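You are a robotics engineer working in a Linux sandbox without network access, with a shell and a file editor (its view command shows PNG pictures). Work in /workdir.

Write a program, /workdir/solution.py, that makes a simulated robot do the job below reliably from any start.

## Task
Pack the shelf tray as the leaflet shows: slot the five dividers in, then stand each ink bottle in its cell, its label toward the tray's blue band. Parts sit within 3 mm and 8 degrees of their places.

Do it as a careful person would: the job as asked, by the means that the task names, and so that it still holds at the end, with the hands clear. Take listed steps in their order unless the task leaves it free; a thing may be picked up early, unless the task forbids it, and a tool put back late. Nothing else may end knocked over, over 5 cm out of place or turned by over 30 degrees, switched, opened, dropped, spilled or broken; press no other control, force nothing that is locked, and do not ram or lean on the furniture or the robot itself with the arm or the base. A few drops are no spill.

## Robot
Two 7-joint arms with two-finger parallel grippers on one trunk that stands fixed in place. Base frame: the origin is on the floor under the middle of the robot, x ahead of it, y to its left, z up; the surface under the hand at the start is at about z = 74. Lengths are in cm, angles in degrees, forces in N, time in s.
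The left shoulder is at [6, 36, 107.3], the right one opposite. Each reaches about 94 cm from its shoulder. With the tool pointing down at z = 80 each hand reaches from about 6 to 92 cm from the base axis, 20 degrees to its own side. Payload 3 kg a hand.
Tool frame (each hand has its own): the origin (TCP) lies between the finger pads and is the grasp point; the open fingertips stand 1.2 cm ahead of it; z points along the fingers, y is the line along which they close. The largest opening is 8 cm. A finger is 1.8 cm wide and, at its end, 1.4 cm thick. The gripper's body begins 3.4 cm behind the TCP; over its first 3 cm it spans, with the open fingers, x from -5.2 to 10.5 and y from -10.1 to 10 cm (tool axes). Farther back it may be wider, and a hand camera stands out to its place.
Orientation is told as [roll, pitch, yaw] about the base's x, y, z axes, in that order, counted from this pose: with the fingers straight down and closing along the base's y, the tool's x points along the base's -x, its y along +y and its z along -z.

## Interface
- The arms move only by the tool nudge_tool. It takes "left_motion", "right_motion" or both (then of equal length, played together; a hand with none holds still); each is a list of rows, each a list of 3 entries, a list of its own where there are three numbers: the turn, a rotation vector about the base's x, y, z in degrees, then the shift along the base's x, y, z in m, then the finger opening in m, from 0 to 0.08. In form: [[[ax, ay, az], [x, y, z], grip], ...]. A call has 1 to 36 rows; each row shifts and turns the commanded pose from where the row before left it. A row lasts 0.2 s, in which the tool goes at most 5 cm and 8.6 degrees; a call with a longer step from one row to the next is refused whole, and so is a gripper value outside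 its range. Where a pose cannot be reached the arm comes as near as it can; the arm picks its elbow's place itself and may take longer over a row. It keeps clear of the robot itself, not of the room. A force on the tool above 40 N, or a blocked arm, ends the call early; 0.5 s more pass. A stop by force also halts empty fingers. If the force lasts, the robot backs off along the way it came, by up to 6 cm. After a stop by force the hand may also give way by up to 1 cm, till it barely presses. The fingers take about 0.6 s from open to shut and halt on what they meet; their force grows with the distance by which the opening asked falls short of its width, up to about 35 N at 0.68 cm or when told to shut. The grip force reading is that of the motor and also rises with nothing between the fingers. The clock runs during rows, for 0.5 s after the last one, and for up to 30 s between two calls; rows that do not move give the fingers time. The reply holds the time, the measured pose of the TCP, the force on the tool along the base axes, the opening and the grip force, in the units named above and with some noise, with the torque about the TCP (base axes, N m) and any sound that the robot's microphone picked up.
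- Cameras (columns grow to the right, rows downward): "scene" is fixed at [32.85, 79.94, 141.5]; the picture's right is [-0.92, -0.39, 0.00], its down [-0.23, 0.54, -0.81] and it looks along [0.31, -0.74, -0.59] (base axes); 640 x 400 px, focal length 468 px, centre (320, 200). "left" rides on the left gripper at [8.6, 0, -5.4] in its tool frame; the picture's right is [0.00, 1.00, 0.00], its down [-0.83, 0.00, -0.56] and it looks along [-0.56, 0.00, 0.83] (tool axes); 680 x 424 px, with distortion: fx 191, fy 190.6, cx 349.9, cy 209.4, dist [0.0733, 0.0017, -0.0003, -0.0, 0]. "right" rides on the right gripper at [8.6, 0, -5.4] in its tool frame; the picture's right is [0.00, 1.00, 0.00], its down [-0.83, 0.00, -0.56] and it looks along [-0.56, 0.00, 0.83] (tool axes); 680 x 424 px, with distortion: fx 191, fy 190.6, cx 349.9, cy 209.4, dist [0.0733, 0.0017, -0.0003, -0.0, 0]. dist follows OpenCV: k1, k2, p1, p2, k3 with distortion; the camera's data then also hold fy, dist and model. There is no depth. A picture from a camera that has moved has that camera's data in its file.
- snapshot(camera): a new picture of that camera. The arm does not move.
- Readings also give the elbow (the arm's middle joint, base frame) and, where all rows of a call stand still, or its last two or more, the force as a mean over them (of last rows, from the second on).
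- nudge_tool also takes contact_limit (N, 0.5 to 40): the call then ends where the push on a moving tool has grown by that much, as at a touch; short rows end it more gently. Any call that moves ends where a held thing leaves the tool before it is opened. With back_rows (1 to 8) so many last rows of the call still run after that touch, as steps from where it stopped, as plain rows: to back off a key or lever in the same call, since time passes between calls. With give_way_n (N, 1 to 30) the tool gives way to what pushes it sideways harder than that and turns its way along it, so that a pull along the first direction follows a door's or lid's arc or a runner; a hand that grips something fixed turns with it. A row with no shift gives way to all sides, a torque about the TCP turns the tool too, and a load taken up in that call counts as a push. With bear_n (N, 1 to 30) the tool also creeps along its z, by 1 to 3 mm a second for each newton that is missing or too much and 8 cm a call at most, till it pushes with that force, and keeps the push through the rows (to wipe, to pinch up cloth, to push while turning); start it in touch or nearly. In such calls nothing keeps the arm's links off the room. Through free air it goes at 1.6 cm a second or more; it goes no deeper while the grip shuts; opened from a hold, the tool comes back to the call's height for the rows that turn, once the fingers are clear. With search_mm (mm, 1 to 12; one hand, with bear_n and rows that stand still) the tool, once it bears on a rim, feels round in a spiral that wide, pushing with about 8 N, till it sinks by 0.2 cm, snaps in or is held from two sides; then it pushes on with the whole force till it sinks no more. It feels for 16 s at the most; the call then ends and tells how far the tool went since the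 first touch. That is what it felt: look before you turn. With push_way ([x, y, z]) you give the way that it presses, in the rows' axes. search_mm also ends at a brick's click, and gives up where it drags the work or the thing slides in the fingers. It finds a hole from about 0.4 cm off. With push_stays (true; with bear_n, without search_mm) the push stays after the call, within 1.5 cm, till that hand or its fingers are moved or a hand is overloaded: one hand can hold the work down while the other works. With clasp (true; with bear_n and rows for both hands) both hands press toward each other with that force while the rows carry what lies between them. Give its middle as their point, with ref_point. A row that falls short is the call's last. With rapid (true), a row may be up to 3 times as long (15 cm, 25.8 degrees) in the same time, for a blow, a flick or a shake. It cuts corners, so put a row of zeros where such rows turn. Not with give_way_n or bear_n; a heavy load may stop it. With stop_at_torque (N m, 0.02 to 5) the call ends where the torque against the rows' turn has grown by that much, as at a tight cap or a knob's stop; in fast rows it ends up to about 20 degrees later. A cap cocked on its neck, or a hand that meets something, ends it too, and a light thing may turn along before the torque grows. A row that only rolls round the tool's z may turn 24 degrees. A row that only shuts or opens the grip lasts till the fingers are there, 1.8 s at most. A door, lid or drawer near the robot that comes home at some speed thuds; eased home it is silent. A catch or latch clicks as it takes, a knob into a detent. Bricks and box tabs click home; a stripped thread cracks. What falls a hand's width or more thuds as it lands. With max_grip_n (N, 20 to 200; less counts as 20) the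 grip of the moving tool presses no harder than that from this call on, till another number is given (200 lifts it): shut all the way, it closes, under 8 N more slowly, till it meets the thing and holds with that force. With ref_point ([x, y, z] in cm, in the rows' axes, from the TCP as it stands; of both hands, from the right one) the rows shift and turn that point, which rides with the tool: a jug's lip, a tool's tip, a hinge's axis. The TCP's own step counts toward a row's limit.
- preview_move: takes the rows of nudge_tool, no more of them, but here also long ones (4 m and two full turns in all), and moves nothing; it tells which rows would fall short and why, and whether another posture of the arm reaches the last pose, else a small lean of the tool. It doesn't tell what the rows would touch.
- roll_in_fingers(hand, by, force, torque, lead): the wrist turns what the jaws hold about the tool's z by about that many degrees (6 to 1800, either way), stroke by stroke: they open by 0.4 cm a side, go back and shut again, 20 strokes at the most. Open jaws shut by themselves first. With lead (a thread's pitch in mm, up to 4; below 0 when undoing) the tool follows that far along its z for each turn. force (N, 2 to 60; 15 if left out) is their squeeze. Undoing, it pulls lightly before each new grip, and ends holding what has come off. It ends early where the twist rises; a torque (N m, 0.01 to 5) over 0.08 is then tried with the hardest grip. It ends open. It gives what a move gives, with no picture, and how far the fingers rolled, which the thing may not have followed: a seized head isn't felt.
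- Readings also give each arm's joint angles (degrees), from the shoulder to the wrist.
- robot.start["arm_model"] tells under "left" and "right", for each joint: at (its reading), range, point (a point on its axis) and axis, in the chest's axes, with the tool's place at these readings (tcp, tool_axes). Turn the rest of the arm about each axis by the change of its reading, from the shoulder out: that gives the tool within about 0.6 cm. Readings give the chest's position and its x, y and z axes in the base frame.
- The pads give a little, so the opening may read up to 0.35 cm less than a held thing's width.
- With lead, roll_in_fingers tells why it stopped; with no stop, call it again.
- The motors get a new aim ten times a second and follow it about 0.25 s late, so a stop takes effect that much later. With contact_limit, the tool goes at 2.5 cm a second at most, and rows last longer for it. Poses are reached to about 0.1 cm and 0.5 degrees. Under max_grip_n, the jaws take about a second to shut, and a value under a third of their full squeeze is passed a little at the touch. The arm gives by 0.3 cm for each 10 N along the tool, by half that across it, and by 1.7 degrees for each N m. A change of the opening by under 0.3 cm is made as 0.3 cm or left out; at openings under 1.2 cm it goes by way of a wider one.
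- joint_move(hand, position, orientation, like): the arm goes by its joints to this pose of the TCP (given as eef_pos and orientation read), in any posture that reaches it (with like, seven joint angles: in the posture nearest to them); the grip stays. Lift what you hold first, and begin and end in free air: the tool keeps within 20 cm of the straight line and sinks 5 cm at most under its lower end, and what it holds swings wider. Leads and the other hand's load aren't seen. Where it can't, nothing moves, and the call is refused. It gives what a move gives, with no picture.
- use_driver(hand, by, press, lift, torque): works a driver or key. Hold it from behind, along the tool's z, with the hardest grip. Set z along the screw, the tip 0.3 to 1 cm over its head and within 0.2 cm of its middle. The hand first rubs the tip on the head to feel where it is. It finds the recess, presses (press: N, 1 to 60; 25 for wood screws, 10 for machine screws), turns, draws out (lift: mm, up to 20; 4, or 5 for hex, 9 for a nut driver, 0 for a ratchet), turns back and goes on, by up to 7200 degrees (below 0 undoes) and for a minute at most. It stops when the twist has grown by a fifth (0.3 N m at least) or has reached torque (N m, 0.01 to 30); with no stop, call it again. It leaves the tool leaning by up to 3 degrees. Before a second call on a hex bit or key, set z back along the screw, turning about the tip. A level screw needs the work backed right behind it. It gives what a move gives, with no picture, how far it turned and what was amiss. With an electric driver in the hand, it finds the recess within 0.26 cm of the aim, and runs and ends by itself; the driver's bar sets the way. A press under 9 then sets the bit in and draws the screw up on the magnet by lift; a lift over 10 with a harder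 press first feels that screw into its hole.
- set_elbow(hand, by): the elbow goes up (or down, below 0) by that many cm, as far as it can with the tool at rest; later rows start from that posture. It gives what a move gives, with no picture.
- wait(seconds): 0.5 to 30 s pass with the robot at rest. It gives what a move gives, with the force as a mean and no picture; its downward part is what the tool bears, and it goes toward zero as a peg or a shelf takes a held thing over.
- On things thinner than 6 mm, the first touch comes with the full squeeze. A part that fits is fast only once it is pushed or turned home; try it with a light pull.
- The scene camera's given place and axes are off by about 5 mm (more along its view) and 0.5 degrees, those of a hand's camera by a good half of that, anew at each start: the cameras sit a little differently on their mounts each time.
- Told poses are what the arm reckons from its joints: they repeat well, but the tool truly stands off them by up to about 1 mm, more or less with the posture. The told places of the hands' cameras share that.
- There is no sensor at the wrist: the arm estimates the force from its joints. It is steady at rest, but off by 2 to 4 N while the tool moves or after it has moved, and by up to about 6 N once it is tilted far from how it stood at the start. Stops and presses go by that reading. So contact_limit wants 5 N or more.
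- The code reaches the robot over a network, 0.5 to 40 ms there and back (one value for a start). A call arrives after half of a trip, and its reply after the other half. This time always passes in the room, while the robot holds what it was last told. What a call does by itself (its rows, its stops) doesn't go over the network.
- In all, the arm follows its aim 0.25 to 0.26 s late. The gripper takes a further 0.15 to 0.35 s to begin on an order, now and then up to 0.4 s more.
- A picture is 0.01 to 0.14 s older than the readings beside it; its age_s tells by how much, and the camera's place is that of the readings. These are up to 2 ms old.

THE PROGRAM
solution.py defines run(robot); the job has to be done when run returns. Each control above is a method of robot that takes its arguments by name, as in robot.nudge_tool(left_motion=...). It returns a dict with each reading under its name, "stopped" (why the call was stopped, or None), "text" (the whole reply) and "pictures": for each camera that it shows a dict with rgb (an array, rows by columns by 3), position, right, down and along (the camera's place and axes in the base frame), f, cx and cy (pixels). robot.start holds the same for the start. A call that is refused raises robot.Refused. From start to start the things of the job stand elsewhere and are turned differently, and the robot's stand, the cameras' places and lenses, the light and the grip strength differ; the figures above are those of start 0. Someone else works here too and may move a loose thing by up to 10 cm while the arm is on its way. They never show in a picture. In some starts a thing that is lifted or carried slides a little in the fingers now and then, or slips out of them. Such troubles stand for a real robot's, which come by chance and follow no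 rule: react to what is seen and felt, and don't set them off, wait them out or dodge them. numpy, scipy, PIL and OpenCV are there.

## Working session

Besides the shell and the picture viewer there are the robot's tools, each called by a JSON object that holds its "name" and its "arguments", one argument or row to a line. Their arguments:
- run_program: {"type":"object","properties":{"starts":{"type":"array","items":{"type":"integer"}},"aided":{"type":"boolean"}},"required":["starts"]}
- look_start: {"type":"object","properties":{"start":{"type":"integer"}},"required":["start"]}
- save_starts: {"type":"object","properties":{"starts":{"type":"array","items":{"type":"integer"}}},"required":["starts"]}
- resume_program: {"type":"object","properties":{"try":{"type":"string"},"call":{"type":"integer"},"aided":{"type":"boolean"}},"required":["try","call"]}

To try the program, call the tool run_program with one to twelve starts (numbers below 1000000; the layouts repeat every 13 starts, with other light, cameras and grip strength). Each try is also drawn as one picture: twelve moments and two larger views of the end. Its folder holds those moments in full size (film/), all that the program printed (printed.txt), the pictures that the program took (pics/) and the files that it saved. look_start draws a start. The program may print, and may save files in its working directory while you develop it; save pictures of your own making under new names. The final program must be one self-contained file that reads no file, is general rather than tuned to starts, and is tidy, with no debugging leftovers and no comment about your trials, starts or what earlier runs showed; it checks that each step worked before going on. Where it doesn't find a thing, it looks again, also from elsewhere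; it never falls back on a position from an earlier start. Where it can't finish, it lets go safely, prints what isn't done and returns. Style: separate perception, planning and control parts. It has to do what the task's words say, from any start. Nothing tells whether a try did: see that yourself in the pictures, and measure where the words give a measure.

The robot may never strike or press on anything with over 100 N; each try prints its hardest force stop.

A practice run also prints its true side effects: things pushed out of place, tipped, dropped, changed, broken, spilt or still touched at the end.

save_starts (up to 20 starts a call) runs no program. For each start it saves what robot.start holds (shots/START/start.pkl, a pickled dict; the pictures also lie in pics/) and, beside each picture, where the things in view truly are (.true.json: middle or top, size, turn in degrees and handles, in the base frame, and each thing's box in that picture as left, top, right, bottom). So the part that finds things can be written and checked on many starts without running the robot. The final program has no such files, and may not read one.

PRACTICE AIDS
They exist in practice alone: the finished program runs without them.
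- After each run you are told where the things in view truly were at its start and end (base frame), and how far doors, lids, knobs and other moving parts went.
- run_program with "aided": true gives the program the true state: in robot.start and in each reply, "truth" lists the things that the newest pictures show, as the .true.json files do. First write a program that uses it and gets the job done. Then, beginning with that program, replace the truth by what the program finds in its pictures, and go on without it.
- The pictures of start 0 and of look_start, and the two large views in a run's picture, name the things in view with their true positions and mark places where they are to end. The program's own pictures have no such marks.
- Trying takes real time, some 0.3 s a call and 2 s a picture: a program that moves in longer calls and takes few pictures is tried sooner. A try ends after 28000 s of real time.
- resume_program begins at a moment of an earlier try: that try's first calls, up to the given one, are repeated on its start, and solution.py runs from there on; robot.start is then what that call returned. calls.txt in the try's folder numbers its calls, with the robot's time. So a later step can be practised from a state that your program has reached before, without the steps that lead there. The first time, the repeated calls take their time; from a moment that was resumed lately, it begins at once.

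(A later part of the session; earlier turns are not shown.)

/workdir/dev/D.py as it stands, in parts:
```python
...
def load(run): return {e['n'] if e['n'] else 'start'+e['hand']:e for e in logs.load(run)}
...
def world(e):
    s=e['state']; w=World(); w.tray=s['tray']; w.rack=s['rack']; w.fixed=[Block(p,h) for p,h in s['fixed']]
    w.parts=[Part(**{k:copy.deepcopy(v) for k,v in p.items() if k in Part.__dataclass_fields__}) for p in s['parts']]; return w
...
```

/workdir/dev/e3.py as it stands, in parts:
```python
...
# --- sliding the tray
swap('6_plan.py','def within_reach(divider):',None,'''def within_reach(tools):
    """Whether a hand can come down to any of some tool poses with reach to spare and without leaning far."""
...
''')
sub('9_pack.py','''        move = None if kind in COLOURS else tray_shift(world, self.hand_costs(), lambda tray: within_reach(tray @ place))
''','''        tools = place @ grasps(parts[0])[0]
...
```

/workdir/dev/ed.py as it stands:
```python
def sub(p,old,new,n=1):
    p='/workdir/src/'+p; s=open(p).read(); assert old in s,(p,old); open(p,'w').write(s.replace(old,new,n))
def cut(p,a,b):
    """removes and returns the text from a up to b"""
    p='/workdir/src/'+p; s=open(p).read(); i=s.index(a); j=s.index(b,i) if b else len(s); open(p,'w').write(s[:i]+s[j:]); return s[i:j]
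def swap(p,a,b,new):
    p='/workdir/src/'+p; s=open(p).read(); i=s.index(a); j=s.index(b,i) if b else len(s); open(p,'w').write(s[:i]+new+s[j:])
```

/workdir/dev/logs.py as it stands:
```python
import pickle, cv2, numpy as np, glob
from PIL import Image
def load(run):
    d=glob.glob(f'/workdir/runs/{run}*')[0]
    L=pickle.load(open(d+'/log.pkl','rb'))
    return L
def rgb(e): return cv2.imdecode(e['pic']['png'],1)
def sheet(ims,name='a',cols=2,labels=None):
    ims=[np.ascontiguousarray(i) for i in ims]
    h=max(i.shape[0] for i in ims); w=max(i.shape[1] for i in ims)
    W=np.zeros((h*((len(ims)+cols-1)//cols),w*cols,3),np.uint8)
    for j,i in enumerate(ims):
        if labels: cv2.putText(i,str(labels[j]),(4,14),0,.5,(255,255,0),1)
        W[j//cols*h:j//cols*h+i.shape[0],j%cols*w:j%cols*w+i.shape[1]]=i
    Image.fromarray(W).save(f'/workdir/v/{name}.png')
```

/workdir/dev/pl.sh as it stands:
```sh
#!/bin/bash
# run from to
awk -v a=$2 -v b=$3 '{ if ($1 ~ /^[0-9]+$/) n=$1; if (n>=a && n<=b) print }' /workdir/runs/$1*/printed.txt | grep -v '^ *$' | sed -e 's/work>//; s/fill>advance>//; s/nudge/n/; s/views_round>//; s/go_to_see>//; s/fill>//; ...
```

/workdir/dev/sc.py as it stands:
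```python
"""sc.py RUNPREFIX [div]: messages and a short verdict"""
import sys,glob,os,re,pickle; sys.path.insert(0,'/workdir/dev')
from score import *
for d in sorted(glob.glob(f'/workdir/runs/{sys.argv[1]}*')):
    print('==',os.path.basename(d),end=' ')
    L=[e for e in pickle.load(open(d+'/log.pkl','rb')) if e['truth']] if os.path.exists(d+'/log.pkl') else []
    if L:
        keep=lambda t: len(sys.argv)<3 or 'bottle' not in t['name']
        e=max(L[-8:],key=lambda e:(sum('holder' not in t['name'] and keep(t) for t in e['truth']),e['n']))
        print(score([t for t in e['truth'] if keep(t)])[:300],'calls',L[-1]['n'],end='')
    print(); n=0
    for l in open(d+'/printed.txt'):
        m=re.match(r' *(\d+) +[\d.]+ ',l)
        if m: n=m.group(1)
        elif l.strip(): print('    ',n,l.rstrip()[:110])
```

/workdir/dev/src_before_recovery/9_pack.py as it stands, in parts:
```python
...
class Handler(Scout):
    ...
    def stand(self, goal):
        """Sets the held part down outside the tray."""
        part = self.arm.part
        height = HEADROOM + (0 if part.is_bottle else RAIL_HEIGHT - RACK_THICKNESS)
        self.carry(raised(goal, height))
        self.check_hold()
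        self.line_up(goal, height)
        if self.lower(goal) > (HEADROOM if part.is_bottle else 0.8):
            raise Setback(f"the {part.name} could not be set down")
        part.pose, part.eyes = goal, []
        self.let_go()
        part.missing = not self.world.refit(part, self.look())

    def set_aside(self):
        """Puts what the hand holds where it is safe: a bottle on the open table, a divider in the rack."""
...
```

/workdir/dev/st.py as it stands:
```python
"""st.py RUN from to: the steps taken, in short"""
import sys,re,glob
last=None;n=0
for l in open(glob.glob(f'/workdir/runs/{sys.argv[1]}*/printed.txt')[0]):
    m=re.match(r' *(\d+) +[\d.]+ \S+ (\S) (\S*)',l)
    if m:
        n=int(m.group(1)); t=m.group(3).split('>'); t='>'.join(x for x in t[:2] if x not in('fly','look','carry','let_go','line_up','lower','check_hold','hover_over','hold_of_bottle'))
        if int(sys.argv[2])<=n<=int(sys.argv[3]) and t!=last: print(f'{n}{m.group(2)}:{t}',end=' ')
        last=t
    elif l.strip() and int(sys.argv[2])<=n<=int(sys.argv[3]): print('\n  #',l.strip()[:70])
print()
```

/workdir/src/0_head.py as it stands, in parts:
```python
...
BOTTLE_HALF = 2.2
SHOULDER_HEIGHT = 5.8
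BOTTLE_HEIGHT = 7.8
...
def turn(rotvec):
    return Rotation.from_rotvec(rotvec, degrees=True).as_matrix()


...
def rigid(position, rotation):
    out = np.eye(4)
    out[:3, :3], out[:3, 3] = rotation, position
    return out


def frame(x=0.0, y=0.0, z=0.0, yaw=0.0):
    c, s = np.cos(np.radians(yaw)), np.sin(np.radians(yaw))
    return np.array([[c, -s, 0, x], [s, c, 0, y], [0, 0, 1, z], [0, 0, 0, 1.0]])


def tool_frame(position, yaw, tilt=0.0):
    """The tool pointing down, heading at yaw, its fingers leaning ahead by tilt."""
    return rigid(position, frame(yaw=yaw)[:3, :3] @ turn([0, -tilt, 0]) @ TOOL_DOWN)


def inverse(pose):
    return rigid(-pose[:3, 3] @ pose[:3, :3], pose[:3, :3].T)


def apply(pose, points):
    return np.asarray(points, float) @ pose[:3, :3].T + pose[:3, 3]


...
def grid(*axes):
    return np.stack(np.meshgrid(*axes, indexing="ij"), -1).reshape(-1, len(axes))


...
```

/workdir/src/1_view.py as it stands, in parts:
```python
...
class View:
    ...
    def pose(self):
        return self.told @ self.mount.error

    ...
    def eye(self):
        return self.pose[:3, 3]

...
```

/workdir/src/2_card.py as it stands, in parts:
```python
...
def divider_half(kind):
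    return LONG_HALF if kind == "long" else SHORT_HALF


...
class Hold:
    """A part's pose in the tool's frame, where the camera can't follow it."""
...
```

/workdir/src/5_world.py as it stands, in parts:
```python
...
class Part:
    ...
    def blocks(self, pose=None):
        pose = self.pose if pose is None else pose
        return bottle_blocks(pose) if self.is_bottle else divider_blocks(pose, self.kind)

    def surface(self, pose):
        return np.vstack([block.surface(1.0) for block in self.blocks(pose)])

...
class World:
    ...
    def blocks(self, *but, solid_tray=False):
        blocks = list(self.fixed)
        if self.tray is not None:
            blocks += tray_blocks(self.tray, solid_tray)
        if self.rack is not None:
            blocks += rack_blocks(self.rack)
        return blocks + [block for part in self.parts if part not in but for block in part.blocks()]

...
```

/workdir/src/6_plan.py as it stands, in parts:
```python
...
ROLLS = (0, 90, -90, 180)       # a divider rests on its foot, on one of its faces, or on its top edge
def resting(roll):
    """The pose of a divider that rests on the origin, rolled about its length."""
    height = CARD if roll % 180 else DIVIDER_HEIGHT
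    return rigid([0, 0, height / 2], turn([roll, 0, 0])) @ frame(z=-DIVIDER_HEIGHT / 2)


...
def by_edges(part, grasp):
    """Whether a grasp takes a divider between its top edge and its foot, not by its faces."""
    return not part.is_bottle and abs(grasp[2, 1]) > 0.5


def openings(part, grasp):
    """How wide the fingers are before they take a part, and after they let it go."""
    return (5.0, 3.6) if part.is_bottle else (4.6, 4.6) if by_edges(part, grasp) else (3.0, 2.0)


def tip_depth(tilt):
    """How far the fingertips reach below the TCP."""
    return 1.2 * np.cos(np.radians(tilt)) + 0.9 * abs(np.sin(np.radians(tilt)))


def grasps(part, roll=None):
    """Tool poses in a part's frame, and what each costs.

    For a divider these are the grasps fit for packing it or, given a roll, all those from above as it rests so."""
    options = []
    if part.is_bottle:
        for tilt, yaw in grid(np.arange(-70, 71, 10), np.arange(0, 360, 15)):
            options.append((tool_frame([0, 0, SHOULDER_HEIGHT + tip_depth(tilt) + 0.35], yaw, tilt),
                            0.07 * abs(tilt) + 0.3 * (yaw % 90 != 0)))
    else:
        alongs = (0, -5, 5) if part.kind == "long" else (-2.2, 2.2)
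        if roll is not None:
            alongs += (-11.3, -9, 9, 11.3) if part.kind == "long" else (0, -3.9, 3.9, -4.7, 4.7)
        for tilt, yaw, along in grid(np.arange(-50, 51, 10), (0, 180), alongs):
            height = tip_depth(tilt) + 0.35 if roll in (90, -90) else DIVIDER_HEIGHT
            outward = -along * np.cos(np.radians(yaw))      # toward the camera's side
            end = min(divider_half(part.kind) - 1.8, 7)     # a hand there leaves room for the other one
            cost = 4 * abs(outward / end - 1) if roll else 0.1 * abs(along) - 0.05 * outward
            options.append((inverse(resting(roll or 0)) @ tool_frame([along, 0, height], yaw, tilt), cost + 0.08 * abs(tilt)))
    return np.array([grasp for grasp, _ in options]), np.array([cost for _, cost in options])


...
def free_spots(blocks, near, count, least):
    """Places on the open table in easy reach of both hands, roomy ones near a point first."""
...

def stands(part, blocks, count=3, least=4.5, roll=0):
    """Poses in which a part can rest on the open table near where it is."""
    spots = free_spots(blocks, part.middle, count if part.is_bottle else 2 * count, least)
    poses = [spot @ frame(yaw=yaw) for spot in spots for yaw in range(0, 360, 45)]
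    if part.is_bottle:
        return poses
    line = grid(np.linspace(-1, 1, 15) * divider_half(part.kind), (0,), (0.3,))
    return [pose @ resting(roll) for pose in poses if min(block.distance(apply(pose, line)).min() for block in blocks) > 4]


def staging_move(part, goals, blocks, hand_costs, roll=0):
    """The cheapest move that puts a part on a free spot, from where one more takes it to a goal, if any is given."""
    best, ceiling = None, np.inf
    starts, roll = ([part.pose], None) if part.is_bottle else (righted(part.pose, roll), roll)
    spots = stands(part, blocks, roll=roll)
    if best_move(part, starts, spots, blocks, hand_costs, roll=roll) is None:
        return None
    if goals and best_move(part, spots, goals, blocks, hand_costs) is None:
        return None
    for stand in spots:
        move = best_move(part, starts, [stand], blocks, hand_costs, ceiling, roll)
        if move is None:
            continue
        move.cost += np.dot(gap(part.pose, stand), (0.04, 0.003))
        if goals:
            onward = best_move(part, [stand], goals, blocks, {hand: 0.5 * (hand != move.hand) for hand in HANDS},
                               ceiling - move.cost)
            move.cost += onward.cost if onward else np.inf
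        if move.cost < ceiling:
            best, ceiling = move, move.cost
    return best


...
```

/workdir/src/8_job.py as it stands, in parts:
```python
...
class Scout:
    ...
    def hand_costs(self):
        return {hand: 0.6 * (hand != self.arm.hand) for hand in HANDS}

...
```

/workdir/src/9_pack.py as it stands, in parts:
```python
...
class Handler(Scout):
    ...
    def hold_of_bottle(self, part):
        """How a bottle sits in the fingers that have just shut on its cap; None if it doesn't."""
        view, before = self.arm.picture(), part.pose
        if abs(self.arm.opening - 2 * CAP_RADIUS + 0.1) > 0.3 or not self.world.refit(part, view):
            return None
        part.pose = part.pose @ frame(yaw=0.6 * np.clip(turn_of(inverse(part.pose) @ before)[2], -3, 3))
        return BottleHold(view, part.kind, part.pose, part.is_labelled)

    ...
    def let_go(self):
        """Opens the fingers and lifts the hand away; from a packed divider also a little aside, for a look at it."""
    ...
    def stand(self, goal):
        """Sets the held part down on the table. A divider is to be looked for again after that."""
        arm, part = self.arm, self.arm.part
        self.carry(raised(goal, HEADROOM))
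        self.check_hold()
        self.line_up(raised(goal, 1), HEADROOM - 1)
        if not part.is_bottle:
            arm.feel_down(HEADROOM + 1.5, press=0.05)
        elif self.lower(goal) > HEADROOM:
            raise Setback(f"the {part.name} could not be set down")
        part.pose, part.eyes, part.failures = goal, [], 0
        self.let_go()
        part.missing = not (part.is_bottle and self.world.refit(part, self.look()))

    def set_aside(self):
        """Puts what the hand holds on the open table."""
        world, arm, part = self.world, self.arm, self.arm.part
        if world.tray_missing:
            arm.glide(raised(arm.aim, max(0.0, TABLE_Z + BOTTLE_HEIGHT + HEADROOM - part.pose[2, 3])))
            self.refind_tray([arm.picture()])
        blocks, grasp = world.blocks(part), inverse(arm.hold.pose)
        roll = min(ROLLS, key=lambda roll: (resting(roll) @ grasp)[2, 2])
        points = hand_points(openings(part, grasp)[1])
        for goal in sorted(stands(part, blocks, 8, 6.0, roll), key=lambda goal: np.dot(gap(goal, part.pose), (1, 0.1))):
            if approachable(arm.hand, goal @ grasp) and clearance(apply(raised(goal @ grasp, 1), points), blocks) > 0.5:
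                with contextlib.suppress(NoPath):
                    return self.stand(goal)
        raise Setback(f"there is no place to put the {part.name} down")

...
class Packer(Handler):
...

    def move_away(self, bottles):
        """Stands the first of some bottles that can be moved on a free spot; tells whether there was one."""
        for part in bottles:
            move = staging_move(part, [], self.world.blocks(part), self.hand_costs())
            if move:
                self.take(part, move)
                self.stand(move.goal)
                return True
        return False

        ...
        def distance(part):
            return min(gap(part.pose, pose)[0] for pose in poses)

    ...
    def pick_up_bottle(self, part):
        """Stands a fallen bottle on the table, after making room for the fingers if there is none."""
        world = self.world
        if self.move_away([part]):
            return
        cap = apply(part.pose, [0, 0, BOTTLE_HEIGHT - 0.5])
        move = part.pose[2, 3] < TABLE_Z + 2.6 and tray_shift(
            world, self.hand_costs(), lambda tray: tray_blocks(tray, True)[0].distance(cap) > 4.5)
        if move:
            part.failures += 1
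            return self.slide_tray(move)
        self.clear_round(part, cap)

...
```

{"name": "run_program", "arguments": {
  "starts": [3,4,6,7,8,9],
  "aided": true
}}

```text
start 3: the program ran to its end; ended at 593 s after 322 calls; force stops 0; side effects: none; picture: runs/019_start3/film.png
truly, at the start (base frame, cm): shelf tray middle [75.8, 4.7, 76.0], turned -89.0 degrees; long divider middle [77.7, 37.3, 76.6], turned -117.0 degrees; short divider middle [72.6, 48.3, 76.6], turned -27.0 degrees; short divider middle [70.1, 43.4, 76.6], turned -27.0 degrees; short divider middle [67.6, 38.5, 76.6], turned -27.0 degrees; short divider middle [65.1, 33.6, 76.6], turned -27.0 degrees; red ink bottle middle [68.9, -36.8, 77.9], turned -27.0 degrees; red ink bottle middle [51.3, -7.6, 77.9], turned 131.0 degrees; orange ink bottle middle [87.4, 8.9, 77.9], turned -84.0 degrees; orange ink bottle middle [62.6, -13.8, 77.9], turned 27.0 degrees; green ink bottle middle [89.2, -15.0, 77.9], turned 61.0 degrees; green ink bottle middle [69.6, -28.8, 77.9], turned 56.0 degrees; blue ink bottle middle [55.7, -23.1, 77.9], turned 173.0 degrees; blue ink bottle middle [84.5, -37.8, 77.9], turned 62.0 degrees; purple ink bottle middle [60.3, 3.6, 77.9], turned 65.0 degrees; purple ink bottle middle [81.6, -25.4, 77.9], turned 65.0 degrees
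truly, at the end (base frame, cm): shelf tray middle [75.8, 5.2, 76.0], turned -89.0 degrees; long divider middle [75.8, 5.2, 76.2], turned -89.0 degrees; short divider middle [75.7, 12.8, 76.2], turned 1.0 degrees; short divider middle [75.7, 7.7, 76.2], turned 1.0 degrees; short divider middle [75.8, 2.7, 76.2], turned 1.0 degrees; short divider middle [75.9, -2.3, 76.2], turned 1.0 degrees; red ink bottle middle [73.1, 15.2, 78.3], turned -90.0 degrees; red ink bottle middle [78.1, 15.3, 78.3], turned -89.0 degrees; orange ink bottle middle [73.2, 10.3, 78.3], turned -89.0 degrees; orange ink bottle middle [78.2, 10.4, 78.3], turned -90.0 degrees; green ink bottle middle [73.3, 5.2, 78.3], turned -88.0 degrees; green ink bottle middle [78.2, 5.4, 78.3], turned -88.0 degrees; blue ink bottle middle [78.3, 0.2, 78.3], turned -88.0 degrees; blue ink bottle middle [73.4, 0.2, 78.3], turned -89.0 degrees; purple ink bottle middle [78.4, -4.7, 78.3], turned -89.0 degrees; purple ink bottle middle [73.4, -4.7, 78.3], turned -88.0 degrees

start 4: the program ran to its end; ended at 628 s after 358 calls; force stops 0; side effects: none; picture: runs/019_start4/film.png
truly, at the start (base frame, cm): shelf tray middle [55.5, 13.1, 76.0], turned 99.0 degrees; long divider middle [83.2, 49.0, 76.6], turned -61.0 degrees; short divider middle [71.3, 51.0, 76.6], turned 29.0 degrees; short divider middle [73.9, 46.2, 76.6], turned 29.0 degrees; short divider middle [76.6, 41.4, 76.6], turned 29.0 degrees; short divider middle [79.2, 36.6, 76.6], turned 29.0 degrees; red ink bottle middle [88.8, -14.5, 77.9], turned 160.0 degrees; red ink bottle middle [81.2, -5.7, 77.9], turned -3.0 degrees; orange ink bottle middle [73.7, 25.8, 77.9], turned 3.0 degrees; orange ink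 bottle middle [58.9, -15.2, 77.9], turned 97.0 degrees; green ink bottle middle [84.5, 20.7, 77.9], turned 145.0 degrees; green ink bottle middle [72.0, -19.7, 77.9], turned -171.0 degrees; blue ink bottle middle [77.1, 8.8, 77.9], turned -179.0 degrees; blue ink bottle middle [69.1, -30.8, 77.9], turned 63.0 degrees; purple ink bottle middle [81.3, -13.8, 77.9], turned 143.0 degrees; purple ink bottle middle [60.9, -7.1, 77.9], turned 72.0 degrees
truly, at the end (base frame, cm): shelf tray middle [55.5, 13.4, 76.0], turned 99.0 degrees; long divider middle [55.5, 13.4, 76.2], turned -81.0 degrees; short divider middle [56.7, 6.0, 76.2], turned 9.0 degrees; short divider middle [56.0, 10.9, 76.2], turned 9.0 degrees; short divider middle [55.1, 15.9, 76.2], turned 9.0 degrees; short divider middle [54.3, 20.8, 76.2], turned 9.0 degrees; red ink bottle middle [59.6, 4.0, 78.3], turned 98.0 degrees; red ink bottle middle [54.6, 3.2, 78.3], turned 99.0 degrees; orange ink bottle middle [58.7, 9.0, 78.3], turned 99.0 degrees; orange ink bottle middle [53.8, 8.0, 78.3], turned 99.0 degrees; green ink bottle middle [53.1, 12.9, 78.3], turned 99.0 degrees; green ink bottle middle [57.9, 13.8, 78.3], turned 100.0 degrees; blue ink bottle middle [52.4, 18.0, 78.3], turned 101.0 degrees; blue ink bottle middle [57.2, 18.7, 78.3], turned 99.0 degrees; purple ink bottle middle [56.3, 23.8, 78.3], turned 99.0 degrees; purple ink bottle middle [51.5, 23.0, 78.3], turned 99.0 degrees

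start 6: the program ran to its end; ended at 718 s after 384 calls; force stops 0; side effects: none; picture: runs/019_start6/film.png
truly, at the start (base frame, cm): shelf tray middle [50.0, 10.0, 76.0], turned -17.0 degrees; long divider middle [73.0, 33.1, 76.6], turned -115.0 degrees; short divider middle [67.6, 43.9, 76.6], turned -25.0 degrees; short divider middle [65.3, 38.9, 76.6], turned -25.0 degrees; short divider middle [62.9, 34.0, 76.6], turned -25.0 degrees; short divider middle [60.5, 29.0, 76.6], turned -25.0 degrees; red ink bottle middle [85.3, -28.3, 77.9], turned 148.0 degrees; red ink bottle middle [75.3, -34.2, 77.9], turned -36.0 degrees; orange ink bottle middle [81.7, 7.6, 77.9], turned -124.0 degrees; orange ink bottle middle [66.3, -3.7, 77.9], turned 108.0 degrees; green ink bottle middle [72.5, -11.5, 77.9], turned -97.0 degrees; green ink bottle middle [63.0, -27.1, 77.9], turned -25.0 degrees; blue ink bottle middle [57.5, -14.1, 77.9], turned 103.0 degrees; blue ink bottle middle [81.0, -10.5, 77.9], turned -47.0 degrees; purple ink bottle middle [71.2, 12.1, 77.9], turned 108.0 degrees; purple ink bottle middle [54.5, -3.4, 77.9], turned 134.0 degrees
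truly, at the end (base frame, cm): shelf tray middle [50.1, 9.7, 76.0], turned -17.0 degrees; long divider middle [50.1, 9.7, 76.2], turned -17.0 degrees; short divider middle [57.2, 7.5, 76.2], turned -107.0 degrees; short divider middle [42.9, 11.8, 76.2], turned -107.0 degrees; short divider middle [47.7, 10.4, 76.2], turned -107.0 degrees; short divider middle [52.5, 8.9, 76.2], turned -107.0 degrees; red ink bottle middle [39.8, 10.2, 78.3], turned -17.0 degrees; red ink bottle middle [41.3, 14.9, 78.3], turned -17.0 degrees; orange ink bottle middle [46.0, 13.5, 78.3], turned -21.0 degrees; orange ink bottle middle [44.7, 8.6, 78.3], turned -18.0 degrees; green ink bottle middle [50.9, 12.1, 78.3], turned -17.0 degrees; green ink bottle middle [49.5, 7.2, 78.3], turned -17.0 degrees; blue ink bottle middle [55.7, 10.6, 78.3], turned -18.0 degrees; blue ink bottle middle [54.2, 5.8, 78.3], turned -17.0 degrees; purple ink bottle middle [60.4, 9.2, 78.3], turned -21.0 degrees; purple ink bottle middle [58.9, 4.5, 78.3], turned -16.0 degrees

start 7: the program ran to its end; ended at 650 s after 363 calls; force stops 0; side effects: none; picture: runs/019_start7/film.png
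truly, at the start (base frame, cm): shelf tray middle [60.8, 5.1, 76.0], turned -85.0 degrees; long divider middle [63.7, 42.7, 76.6], turned -59.0 degrees; short divider middle [51.7, 44.2, 76.6], turned 31.0 degrees; short divider middle [54.6, 39.5, 76.6], turned 31.0 degrees; short divider middle [57.4, 34.8, 76.6], turned 31.0 degrees; short divider middle [60.3, 30.1, 76.6], turned 31.0 degrees; red ink bottle middle [73.8, -15.8, 77.9], turned 15.0 degrees; red ink bottle middle [79.9, 4.6, 77.9], turned -111.0 degrees; orange ink bottle middle [49.3, 5.3, 77.9], turned -156.0 degrees; orange ink bottle middle [45.7, -7.0, 77.9], turned 161.0 degrees; green ink bottle middle [61.0, -14.3, 77.9], turned 164.0 degrees; green ink bottle middle [62.0, -21.5, 77.9], turned -70.0 degrees; blue ink bottle middle [80.4, -24.2, 77.9], turned 93.0 degrees; blue ink bottle middle [47.8, -41.7, 77.9], turned -59.0 degrees; purple ink bottle middle [80.9, -40.2, 77.9], turned -32.0 degrees; purple ink bottle middle [72.7, -24.1, 77.9], turned 55.0 degrees
truly, at the end (base frame, cm): shelf tray middle [60.9, 5.4, 76.0], turned -86.0 degrees; long divider middle [60.9, 5.5, 76.2], turned -86.0 degrees; short divider middle [60.4, 13.0, 76.2], turned 4.0 degrees; short divider middle [60.7, 7.9, 76.2], turned 4.0 degrees; short divider middle [61.2, 2.9, 76.2], turned 4.0 degrees; short divider middle [61.5, -2.0, 76.2], turned 4.0 degrees; red ink bottle middle [62.7, 15.6, 78.3], turned -86.0 degrees; red ink bottle middle [57.7, 15.3, 78.3], turned -86.0 degrees; orange ink bottle middle [63.1, 10.6, 78.3], turned -86.0 degrees; orange ink bottle middle [58.0, 10.4, 78.3], turned -87.0 degrees; green ink bottle middle [63.4, 5.7, 78.3], turned -87.0 degrees; green ink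 bottle middle [73.9, 6.6, 76.2], turned -83.0 degrees; blue ink bottle middle [63.7, 0.6, 78.3], turned -85.0 degrees; blue ink bottle middle [58.8, 0.3, 78.3], turned -85.0 degrees; purple ink bottle middle [64.2, -4.3, 78.3], turned -85.0 degrees; purple ink bottle middle [59.0, -4.6, 78.3], turned -86.0 degrees

start 8: the program ran to its end; ended at 576 s after 324 calls; force stops 0; side effects: none; picture: runs/019_start8/film.png
truly, at the start (base frame, cm): shelf tray middle [60.3, 7.2, 76.0], turned -154.0 degrees; long divider middle [78.0, 39.7, 76.6], turned -114.0 degrees; short divider middle [72.4, 50.5, 76.6], turned -24.0 degrees; short divider middle [70.1, 45.5, 76.6], turned -24.0 degrees; short divider middle [67.9, 40.4, 76.6], turned -24.0 degrees; short divider middle [65.6, 35.4, 76.6], turned -24.0 degrees; red ink bottle middle [74.2, 22.4, 77.9], turned -19.0 degrees; red ink bottle middle [71.7, -18.9, 77.9], turned 146.0 degrees; orange ink bottle middle [80.4, 5.4, 77.9], turned -170.0 degrees; orange ink bottle middle [77.3, -8.1, 77.9], turned 123.0 degrees; green ink bottle middle [86.5, -11.2, 77.9], turned -48.0 degrees; green ink bottle middle [89.8, -18.7, 77.9], turned -104.0 degrees; blue ink bottle middle [72.0, -27.3, 77.9], turned 137.0 degrees; blue ink bottle middle [76.0, -36.2, 77.9], turned -129.0 degrees; purple ink bottle middle [48.2, -8.1, 77.9], turned 15.0 degrees; purple ink bottle middle [66.2, -36.2, 77.9], turned -99.0 degrees
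truly, at the end (base frame, cm): shelf tray middle [60.7, 7.5, 76.0], turned -154.0 degrees; long divider middle [60.7, 7.5, 76.2], turned -154.0 degrees; short divider middle [67.4, 10.8, 76.2], turned -64.0 degrees; short divider middle [63.0, 8.6, 76.2], turned -64.0 degrees; short divider middle [58.4, 6.4, 76.2], turned -65.0 degrees; short divider middle [53.9, 4.3, 76.2], turned -64.0 degrees; red ink bottle middle [70.9, 9.6, 78.3], turned -154.0 degrees; red ink bottle middle [68.8, 14.1, 78.3], turned -155.0 degrees; orange ink bottle middle [64.2, 12.0, 78.3], turned -154.0 degrees; orange ink bottle middle [66.4, 7.4, 78.3], turned -155.0 degrees; green ink bottle middle [61.7, 5.1, 78.3], turned -156.0 degrees; green ink bottle middle [59.6, 9.8, 78.3], turned -154.0 degrees; blue ink bottle middle [55.1, 7.6, 78.3], turned -155.0 degrees; blue ink bottle middle [57.3, 3.0, 78.3], turned -154.0 degrees; purple ink bottle middle [50.6, 5.4, 78.3], turned -155.0 degrees; purple ink bottle middle [52.7, 0.8, 78.3], turned -153.0 degrees

start 9: the program ran to its end; ended at 590 s after 334 calls; force stops 1, the hardest at 40 N; side effects: none; picture: runs/019_start9/film.png
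truly, at the start (base frame, cm): shelf tray middle [57.1, 5.7, 76.0], turned 175.0 degrees; long divider middle [70.5, 30.7, 76.6], turned -103.0 degrees; short divider middle [63.0, 40.2, 76.6], turned -13.0 degrees; short divider middle [61.7, 34.9, 76.6], turned -13.0 degrees; short divider middle [60.4, 29.5, 76.6], turned -13.0 degrees; short divider middle [59.2, 24.2, 76.6], turned -13.0 degrees; red ink bottle middle [45.7, -16.7, 77.9], turned 144.0 degrees; red ink bottle middle [60.9, -25.7, 77.9], turned 71.0 degrees; orange ink bottle middle [55.7, -12.4, 77.9], turned 81.0 degrees; orange ink bottle middle [78.1, -2.2, 77.9], turned -108.0 degrees; green ink bottle middle [68.2, -36.2, 77.9], turned 151.0 degrees; green ink bottle middle [79.1, -26.2, 77.9], turned 77.0 degrees; blue ink bottle middle [80.5, -18.5, 77.9], turned 138.0 degrees; blue ink bottle middle [90.2, -27.0, 77.9], turned 25.0 degrees; purple ink bottle middle [93.5, -38.7, 77.9], turned 41.0 degrees; purple ink bottle middle [78.7, -35.3, 77.9], turned -103.0 degrees
truly, at the end (base frame, cm): shelf tray middle [57.6, 5.6, 76.0], turned 177.0 degrees; long divider middle [57.6, 5.6, 76.2], turned -4.0 degrees; short divider middle [65.1, 5.1, 76.2], turned -93.0 degrees; short divider middle [60.1, 5.4, 76.2], turned -93.0 degrees; short divider middle [55.1, 5.8, 76.2], turned -93.0 degrees; short divider middle [50.1, 6.0, 76.2], turned -93.0 degrees; red ink bottle middle [67.5, 2.6, 78.3], turned 176.0 degrees; red ink bottle middle [67.8, 7.5, 78.3], turned 177.0 degrees; orange ink bottle middle [62.5, 2.8, 78.3], turned 177.0 degrees; orange ink bottle middle [62.7, 7.7, 78.3], turned 177.0 degrees; green ink bottle middle [57.8, 8.0, 78.3], turned 176.0 degrees;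 green ink bottle middle [57.6, 3.2, 78.3], turned 176.0 degrees; blue ink bottle middle [52.8, 8.4, 78.3], turned 176.0 degrees; blue ink bottle middle [52.4, 3.5, 78.3], turned 177.0 degrees; purple ink bottle middle [47.9, 8.8, 78.3], turned 176.0 degrees; purple ink bottle middle [47.4, 3.7, 78.3], turned 177.0 degrees
```

```bash
cd /workdir; python dev/sc.py 019 | grep -v -E "cpu|PLAN|slipped out"
```

```text
== 019_start3 15/15 worst 0.19 cm 1 deg ok calls 318
     167 DROP purple bottle at row 26 of 33
     262 DROP green bottle at row 24 of 33
     318 The tray is packed.
== 019_start4 15/15 worst 0.17 cm 2 deg ok calls 354
     159 DROP blue bottle at row 19 of 26
     207 DROP purple bottle at row 22 of 24
     259 Setback: the fingers did not get the red bottle.
     354 The tray is packed.
== 019_start6 15/15 worst 0.20 cm 4 deg ok calls 380
     170 DROP orange bottle at row 27 of 28
     206 Setback: the orange bottle is not where it was.
     234 DROP green bottle at row 22 of 24
     380 The tray is packed.
== 019_start7 14/15 worst 10.76 cm 3 deg BAD [('green ink bottle', [-0.29, 13.05], 76.2, 3.0, 90)] calls 359
     149 DROP green bottle at row 19 of 23
     177 Setback: the fingers can't get at the green bottle.
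     204 DROP blue bottle at row 22 of 28
     285 Going on without one place: no green part is in sight.
     317 Setback: the fingers can't get at the green bottle.
     334 Going on without one place: no green part is in sight.
     338 Setback: the fingers can't get at the green bottle.
     355 Going on without one place: no green part is in sight.
     359 Not done: the green bottle at [0.0, -2.5] in the tray
== 019_start8 15/15 worst 0.21 cm 2 deg ok calls 320
     113 DROP red bottle at row 23 of 26
     219 DROP red bottle at row 23 of 24
     320 The tray is packed.
== 019_start9 15/15 worst 0.24 cm 1 deg ok calls 330
     157 DROP blue bottle at row 15 of 23
     171 Setback: the blue bottle is not where it was.
     245 DROP blue bottle at row 16 of 17
     330 The tray is packed.
```

```bash
cd /workdir/dev && python st.py 019_start7 149 200; ./pl.sh 019_start7 163 180 | cut -c1-130; grep -n "stopped in" ../runs/019_start9/printed.txt | grep -v "changed by" | cut -c1-220;  ./pl.sh 019_start9 168 172 | cut -c1-130; ./pl.sh 019_start4 254 259 | cut -c1-130; cat > z7.py <<'E'
from D import *
L=load('019_start7')
for n in (163,178,316):
    e=L[n]; w=world(e)
    for p in w.parts:
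        if p.is_bottle and p.is_loose: print(n,p.kind,p.middle,p.pose[:3,2],p.missing,p.failures)
print([t for t in L[176]['truth'] or [] if 'green' in t['name']])
E
python z7.py | grep -v "^163"
```

```text
  # DROP green bottle at row 19 of 23
150r:pack 
  # Setback: the green bottle slipped out of the fingers.
151r:empty_hand 154r: 155r:locate>search_round 163r:pick_up_bottle>clear_round 
  # Setback: the fingers can't get at the green bottle.
179l: 180l:take 186l:pack 193l:read_label>use 195r:read_label 198r:take 
 163  305.1 n r pick_up_bottle>clear_round>move_away>take>hover_over>use>fly n16 p[59.99,-54.92,100.98] o[0.3,0.1,0.1] F[1.6,-0.8,
 164  306.0 set_e r pick_up_bottle>clear_round>move_away>take>hover_over>use>fly n0 p[60.01,-54.9,100.99] o[0.2,0.1,0.1] F[1.6,-0.
 165  309.6 n l pick_up_bottle>clear_round>move_away>take>hover_over>fly n15 p[79.9,4.49,89.46] o[-0.1,-9.7,-21.0] F[1.1,0.3,-0.5]
 166  309.6 snap l pick_up_bottle>clear_round>move_away>take>hover_over>look
 167  311.2 n l pick_up_bottle>clear_round>move_away>take n4 p[80.35,4.61,83.9] o[-0.2,-9.8,-23.9] F[1.5,1.1,-0.4] g5.03 j[27,60,-
 168  313.1 n l pick_up_bottle>clear_round>move_away>take n7 p[80.38,4.57,81.5] o[-0.2,-9.8,-23.9] F[2.0,-0.5,0.2] g5.03 j[27,63,-
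 169  314.8 n l pick_up_bottle>clear_round>move_away>take n1 p[80.37,4.57,81.5] o[-0.2,-9.8,-24.3] F[0.9,-1.6,0.4] g2.72 j[27,63,-
 170  314.8 snap l pick_up_bottle>clear_round>move_away>take>hold_of_bottle
 171  319.7 n l pick_up_bottle>clear_round>move_away>stand>carry n21 p[43.93,8.03,83.25] o[-0.3,-9.6,-45.8] F[0.8,-0.2,-0.4] g2.72
 172  319.7 snap l pick_up_bottle>clear_round>move_away>stand>check_hold>look
 173  321.1 n l pick_up_bottle>clear_round>move_away>stand>line_up n3 p[43.93,8.03,83.24] o[-0.3,-9.6,-45.8] F[0.7,-0.2,-0.4] g2.7
 174  322.8 n l pick_up_bottle>clear_round>move_away>stand>lower n6 p[43.93,8.02,81.5] o[-0.1,-10.1,-45.9] F[0.2,-0.2,1.5] g2.72 j
 175  323.9 n l pick_up_bottle>clear_round>move_away>stand>let_go n1 p[43.94,8.02,81.5] o[-0.1,-10.1,-46.4] F[0.3,0.3,1.6] g3.62 j
 176  325.4 n l pick_up_bottle>clear_round>move_away>stand>let_go n5 p[43.92,8.09,89.5] o[0.0,-10.1,-46.4] F[1.5,0.6,2.2] g3.62 j[
 177  325.4 snap l pick_up_bottle>clear_round>move_away>stand>look
Setback: the fingers can't get at the green bottle.
 179  328.1 snap l look
 180  333.6 n l take>hover_over>fly n22 p[61.11,-14.31,89.31] o[0.1,-0.1,157.3] F[0.6,0.2,-1.3] g5.02 j[28,49,20] 
58:  57  102.5 nudge l take n1 p[60.73, 40.74, 78.38] o[0.0, 0.0, -12.9] F[-1.2, 0.3, 0.3] g0.3 j[5, 30, -9] stopped in row 1 (left hand): the force on the tool passed its limit a
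 168  287.2 snap r read_label>look
 169  294.2 n r take>hover_over>fly n30 p[53.02,-3.56,89.19] o[-0.2,-0.1,4.5] F[-0.3,2.1,-0.5] g4.99 j[62,21,-28] 
 170  295.0 set_e r take>hover_over>fly n0 p[53.02,-3.56,89.18] o[-0.2,-0.1,4.5] F[-0.6,2.1,-0.4] g4.99 j[62,21,-28] 
 171  295.0 snap r take>hover_over>look
Setback: the blue bottle is not where it was.
 254  462.9 n r take>hover_over>fly n16 p[88.59,-14.41,89.57] o[0.3,-29.7,53.1] F[1.6,1.0,-0.8] g5.01 j[3,62,16] 
 255  462.9 snap r take>hover_over>look
 256  464.5 n r take n4 p[88.7,-14.51,84.03] o[0.2,-29.8,53.0] F[0.1,0.7,-0.3] g5.01 j[4,68,16] 
 257  466.4 n r take n7 p[88.74,-14.52,81.61] o[0.2,-29.8,53.0] F[0.2,0.7,0.8] g5.01 j[4,72,16] 
 258  467.7 n r take n1 p[88.75,-14.5,81.65] o[0.0,-30.1,53.1] F[-0.7,0.2,-0.1] g0.0 j[4,72,16] 
 259  467.7 snap r take>hold_of_bottle
Setback: the fingers did not get the red bottle.
178 orange [45.6  -7.07 77.9 ] [0. 0. 1.] False 0
178 green [ 61.09 -14.39  77.9 ] [0. 0. 1.] False 0
178 blue [ 47.72 -41.66  77.9 ] [0. 0. 1.] False 0
178 green [73.83  6.58 76.21] [0.99 0.14 0.01] False 4
178 purple [ 72.76 -24.04  77.9 ] [0. 0. 1.] False 0
178 red [43.92  8.01 77.9 ] [0. 0. 1.] False 0
178 blue [ 80.48 -24.23  77.9 ] [0. 0. 1.] False 0
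178 purple [ 80.95 -40.22  77.9 ] [0. 0. 1.] False 0
316 green [73.83  6.58 76.21] [0.99 0.14 0.01] False 4
[{'name': 'green ink bottle', 'centre': [61.0, -14.3, 77.9], 'size': [4.4, 4.4, 7.8], 'yaw': 164.0, 'tilt': 0, 'foot_top_z': [74.0, 81.8]}, {'name': 'green ink bottle', 'centre': [73.9, 6.6, 76.2], 'size': [4.4, 4.4, 7.8], 'yaw': -83.0, 'tilt': 90, 'foot_top_z': [74.0, 78.4]}]
```

```bash
cd /workdir/dev && cat > e4.py <<'E'
from ed import *
swap('6_plan.py','def openings(part, grasp):','def tip_depth','''def by_body(part, grasp):
    """Whether a grasp takes a bottle by its body, not by its cap."""
    return part.is_bottle and grasp[2, 3] < SHOULDER_HEIGHT


def openings(part, grasp):
    """How wide the fingers are before they take a part, and after they let it go."""
    if part.is_bottle:
        return (6.4, 5.4) if by_body(part, grasp) else (5.0, 3.6)
    return (4.6, 4.6) if by_edges(part, grasp) else (3.0, 2.0)


''')
sub('6_plan.py','''    For a divider these are the grasps fit for packing it or, given a roll, all those from above as it rests so."""
    options = []
    if part.is_bottle:
''','''    These are the grasps fit for packing it or, given a roll, all those from above as it rests so."""
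    options = []
    if part.is_bottle and roll:
        solid = part.surface(np.eye(4))
        for tilt, side, yaw in grid(np.arange(60, 181, 15), (-1, 1), np.arange(0, 360, 90)):
            tool = tool_frame([0, 0, SHOULDER_HEIGHT / 2], yaw, side * tilt)
            behind = -apply(inverse(tool), solid)[:, 2].min()
            options.append((tool @ frame(z=min(0.0, 2.9 - behind)), 0.05 * abs(tilt - 90)))
    elif part.is_bottle:
''')
swap('6_plan.py','def stands(part, blocks','def staging_move','''def stands(part, blocks, count=3, least=4.5, roll=0):
    """Poses in which a part can rest on the open table near where it is; a rolled bottle's cap is toward the robot."""
    if part.is_bottle and roll:
        lying = rigid([-BOTTLE_HEIGHT / 2, 0, BOTTLE_HALF], turn([0, 90, 0]))
        return [spot @ frame(yaw=heading) @ lying @ frame(yaw=face) for spot in free_spots(blocks, part.middle, count, least + 2)
                for heading, face in grid((135, 180, 225), range(0, 360, 90))]
    spots = free_spots(blocks, part.middle, count if part.is_bottle else 2 * count, least)
    poses = [spot @ frame(yaw=yaw) for spot in spots for yaw in range(0, 360, 45)]
    if part.is_bottle:
        return poses
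    line = grid(np.linspace(-1, 1, 15) * divider_half(part.kind), (0,), (0.3,))
    return [pose @ resting(roll) for pose in poses if min(block.distance(apply(pose, line)).min() for block in blocks) > 4]


''')
sub('6_plan.py','''([part.pose], None) if part.is_bottle else (righted''','''([part.pose], roll or None) if part.is_bottle else (righted''')
sub('9_pack.py','''        if part.is_bottle:
            arm.hold = self.hold_of_bottle(part)
''','''        if by_body(part, move.grasp):
            arm.hold = Hold(inverse(move.grasp)) if abs(arm.opening - 2 * BOTTLE_HALF) < 0.5 else None
        elif part.is_bottle:
            arm.hold = self.hold_of_bottle(part)
''')
sub('9_pack.py','''        part.pose, part.eyes, part.failures = goal, [], 0
        self.let_go()
''','''        part.pose, part.eyes = goal, []
        if part.is_upright:
            part.failures = 0
        self.let_go()
''')
sub('9_pack.py','''        roll = min(ROLLS, key=lambda roll: (resting(roll) @ grasp)[2, 2])
''','''        roll = 90 * by_body(part, grasp) if part.is_bottle else min(ROLLS, key=lambda roll: (resting(roll) @ grasp)[2, 2])
''')
sub('9_pack.py','''    def move_away(self, bottles):
        """Stands the first of some bottles that can be moved on a free spot; tells whether there was one."""
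        for part in bottles:
            move = staging_move(part, [], self.world.blocks(part), self.hand_costs())
''','''    def move_away(self, bottles, roll=0):
        """Puts the first of some bottles that can be moved on a free spot; tells whether there was one."""
        for part in bottles:
            move = staging_move(part, [], self.world.blocks(part), self.hand_costs(), roll)
''')
sub('9_pack.py','''        """Stands a fallen bottle on the table, after making room for the fingers if there is none."""
        world = self.world
        if self.move_away([part]):
            return
''','''        """Stands a fallen bottle on the table. If its cap is hard to get at, it is laid elsewhere or room is made."""
        world = self.world
        if self.move_away([part]) or self.move_away([part], roll=90):
            return
''')
E
python e4.py; cat > z8.py <<'E'
from w7 import *
L=load('019_start7')
for n in (162,316):
    w=world(L[n]); part=[p for p in w.parts if p.is_bottle and not p.is_upright][0]; t0=time.time()
    m=staging_move(part,[],w.blocks(part),{'left':0,'right':0.6},90)
    t=m.start@m.grasp; print(m.hand,t[:3,3],t[:3,2],m.grasp[:3,3],m.goal[:3,3],m.goal[:3,2],m.cost,time.time()-t0)
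    part.pose=m.goal; m=staging_move(part,[],w.blocks(part),{'left':0,'right':0.6}); t=m.start@m.grasp; print(m.hand,t[:3,3],t[:3,2],m.goal[:3,3],m.cost)
for g,c in list(zip(*grasps(part,90)))[::8]: print(g[:3,3],g[:3,2],c)
E
python z8.py; cd ..; ./mk.sh dev/tail.py; grep -n -E "^ *(15[2-6]) " runs/019_start7/calls.txt | cut -c1-100; head -3 runs/019_start7/calls.txt | cut -c1-200; wc -l runs/019_start7/calls.txt
```

```text
2734 solution.py
152:152 266.5 s nudge_tool
153:153 267.8 s nudge_tool
154:154 269.4 s nudge_tool
155:155 271.4 s wait
156:156 271.4 s snapshot
1 2.7 s nudge_tool
2 4.3 s nudge_tool
3 4.4 s snapshot
363 runs/019_start7/calls.txtTraceback (most recent call last):
  File "/workdir/dev/z8.py", line 4, in <module>
    w=world(L[n]); part=[p for p in w.parts if p.is_bottle and not p.is_upright][0]; t0=time.time()
                        ~~~~~~~~~~~~~~~~~~~~~~~~~~~~~~~~~~~~~~~~~~~~~~~~~~~~~~~~^^^
IndexError: list index out of range
```

```bash
cd /workdir/dev && sed -i 's/for n in (162,316)/for n in (163,316)/' z8.py && python z8.py
```

```text
left [72.84  6.44 76.2 ] [ 0.01 -0.   -1.  ] [0.  0.  2.9] [46.76  5.24 76.2 ] [-0.71  0.71  0.  ] 2.5201646114127216 0.5307130813598633
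right [41.35 10.65 76.2 ] [ 0.54 -0.54 -0.64] [44.  8. 74.] 4.7856905655125805
left [72.84  6.44 76.2 ] [ 0.01 -0.   -1.  ] [0.  0.  2.9] [46.76 -2.76 76.2 ] [-0.71  0.71  0.  ] 1.8181767549716479 0.25157594680786133
right [41.35  2.65 76.2 ] [ 0.54 -0.54 -0.64] [44.  0. 74.] 4.774161459876088
[0.61 0.   3.25] [-0.87  0.   -0.5 ] 1.5
[0.  0.  2.9] [-0.97  0.   -0.26] 0.75
[0.  0.  2.9] [-1.  0. -0.] 0.0
[0.  0.  2.9] [-0.97  0.    0.26] 0.75
[0.39 0.   2.67] [-0.87  0.    0.5 ] 1.5
[0.5 0.  2.4] [-0.71  0.    0.71] 2.25
[0.36 0.   2.28] [-0.5   0.    0.87] 3.0
[0.12 0.   2.45] [-0.26  0.    0.97] 3.75
[0.  0.  2.9] [-0.  0.  1.] 4.5
```

```bash
cd /workdir; ls; ls src dev; cat mk.sh; wc -l src/*.py solution.py; cat dev/f_bot.py dev/force.py
```

```text
dev
lay.py
mk.sh
pics
runs
shots
solution.py
src
start0
v
dev:
D.py
P.py
a.log
aided1.py
b.log
base.py
baseline1.py
cal.pkl
cases.pkl
drop.py
e1.py
e2.py
e3.py
e4.py
ed.py
ev.py
f_bot.py
f_div.py
f_reach.py
force.py
found.pkl
g1.py
g2.py
g3.py
geo.py
grips.pkl
lint.py
logs.py
old_stray.py
pl.sh
poses_a.pkl
poses_b.pkl
poses_c.pkl
poses_d.pkl
reach.py
sc.py
score.py
src_before_recovery
st.py
t1.py
t10.py
t11.py
t12.py
t13.py
t14.py
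t15.py
t2.py
t3.py
t4.py
t5.py
t6.py
t7.py
t8.py
t9.py
tail.py
u1.py
u2.py
u3.py
u4.py
u5.py
u6.py
u7.py
w1.py
w2.py
w3.py
w4.py
w5.py
w6.py
w7.py
w8.py
w9.py
x1.py
x2.py
x3.py
x4.py
y1.py
y2.py
y3.py
y4.py
y5.py
y6.py
y7.py
y8.py
y9.py
z1.py
z2.py
z3.py
z4.py
z5.py
z6.py
z7.py
z8.py

src:
0_head.py
1_view.py
2_card.py
3_bottle.py
4_table.py
4_zstray.py
5_world.py
6_plan.py
7_control.py
8_job.py
9_pack.py
#!/bin/bash
cd /workdir; cat src/[0-9]*.py "$@" > solution.py; python -c "import ast;ast.parse(open('solution.py').read())"; wc -l solution.py
   127 src/0_head.py
   192 src/1_view.py
   176 src/2_card.py
   197 src/3_bottle.py
   158 src/4_table.py
   247 src/4_zstray.py
   338 src/5_world.py
   417 src/6_plan.py
   119 src/7_control.py
   263 src/8_job.py
   448 src/9_pack.py
  2734 solution.py
  5416 total
AMONG, COUNT, SPAN = (5, 15), 2, (0.65, 1.0)
STAGES = (DIVIDER_PLACES[:1], DIVIDER_PLACES, BOTTLE_PLACES)


# ---------------------------------------------------------------- development only: forced drops
import random
MAX_CALLS, MAX_SETBACKS = 700, 12
def HOOK(proxy, name, kw, stack):
    p = CUR['p']
    if 'rng' not in CUR:
        CUR['rng'] = random.Random(int(proxy.start['pictures']['left']['rgb'].sum())); CUR['k'] = 0; CUR['last'] = None
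        CUR['plan'] = {k: CUR['rng'].uniform(*SPAN) for k in CUR['rng'].sample(range(*AMONG), COUNT)}
        print('PLAN', CUR['plan'])
    if name == 'nudge_tool' and stack.endswith('pack>carry') and CUR['last'] is not p.arm.hold:
        CUR['last'] = p.arm.hold; share = CUR['plan'].get(CUR['k']); CUR['k'] += 1
        if share is None: return None
        key = [k for k in kw if k.endswith('_motion')][0]
        rows = kw[key]; k = int(share * len(rows))
        print('DROP', p.arm.part.name, 'at row', k, 'of', len(rows))
        wide = 0.04 if p.arm.part.is_bottle else 0.016
        proxy.r.nudge_tool(**{key: [[r[0], r[1], wide if i >= k else r[2]] for i, r in enumerate(rows[:k + 3])]})
        proxy.r.nudge_tool(**{key: [[[0, 0, 0], [0, 0, 0.01], wide]] * 3})
        return {key: [[[0, 0, 0], [0, 0, 0], 0.0]]}
def work(self):
    self.survey()
    for places in STAGES:
        if not self.fill_all(places): return
Packer.work = work
```

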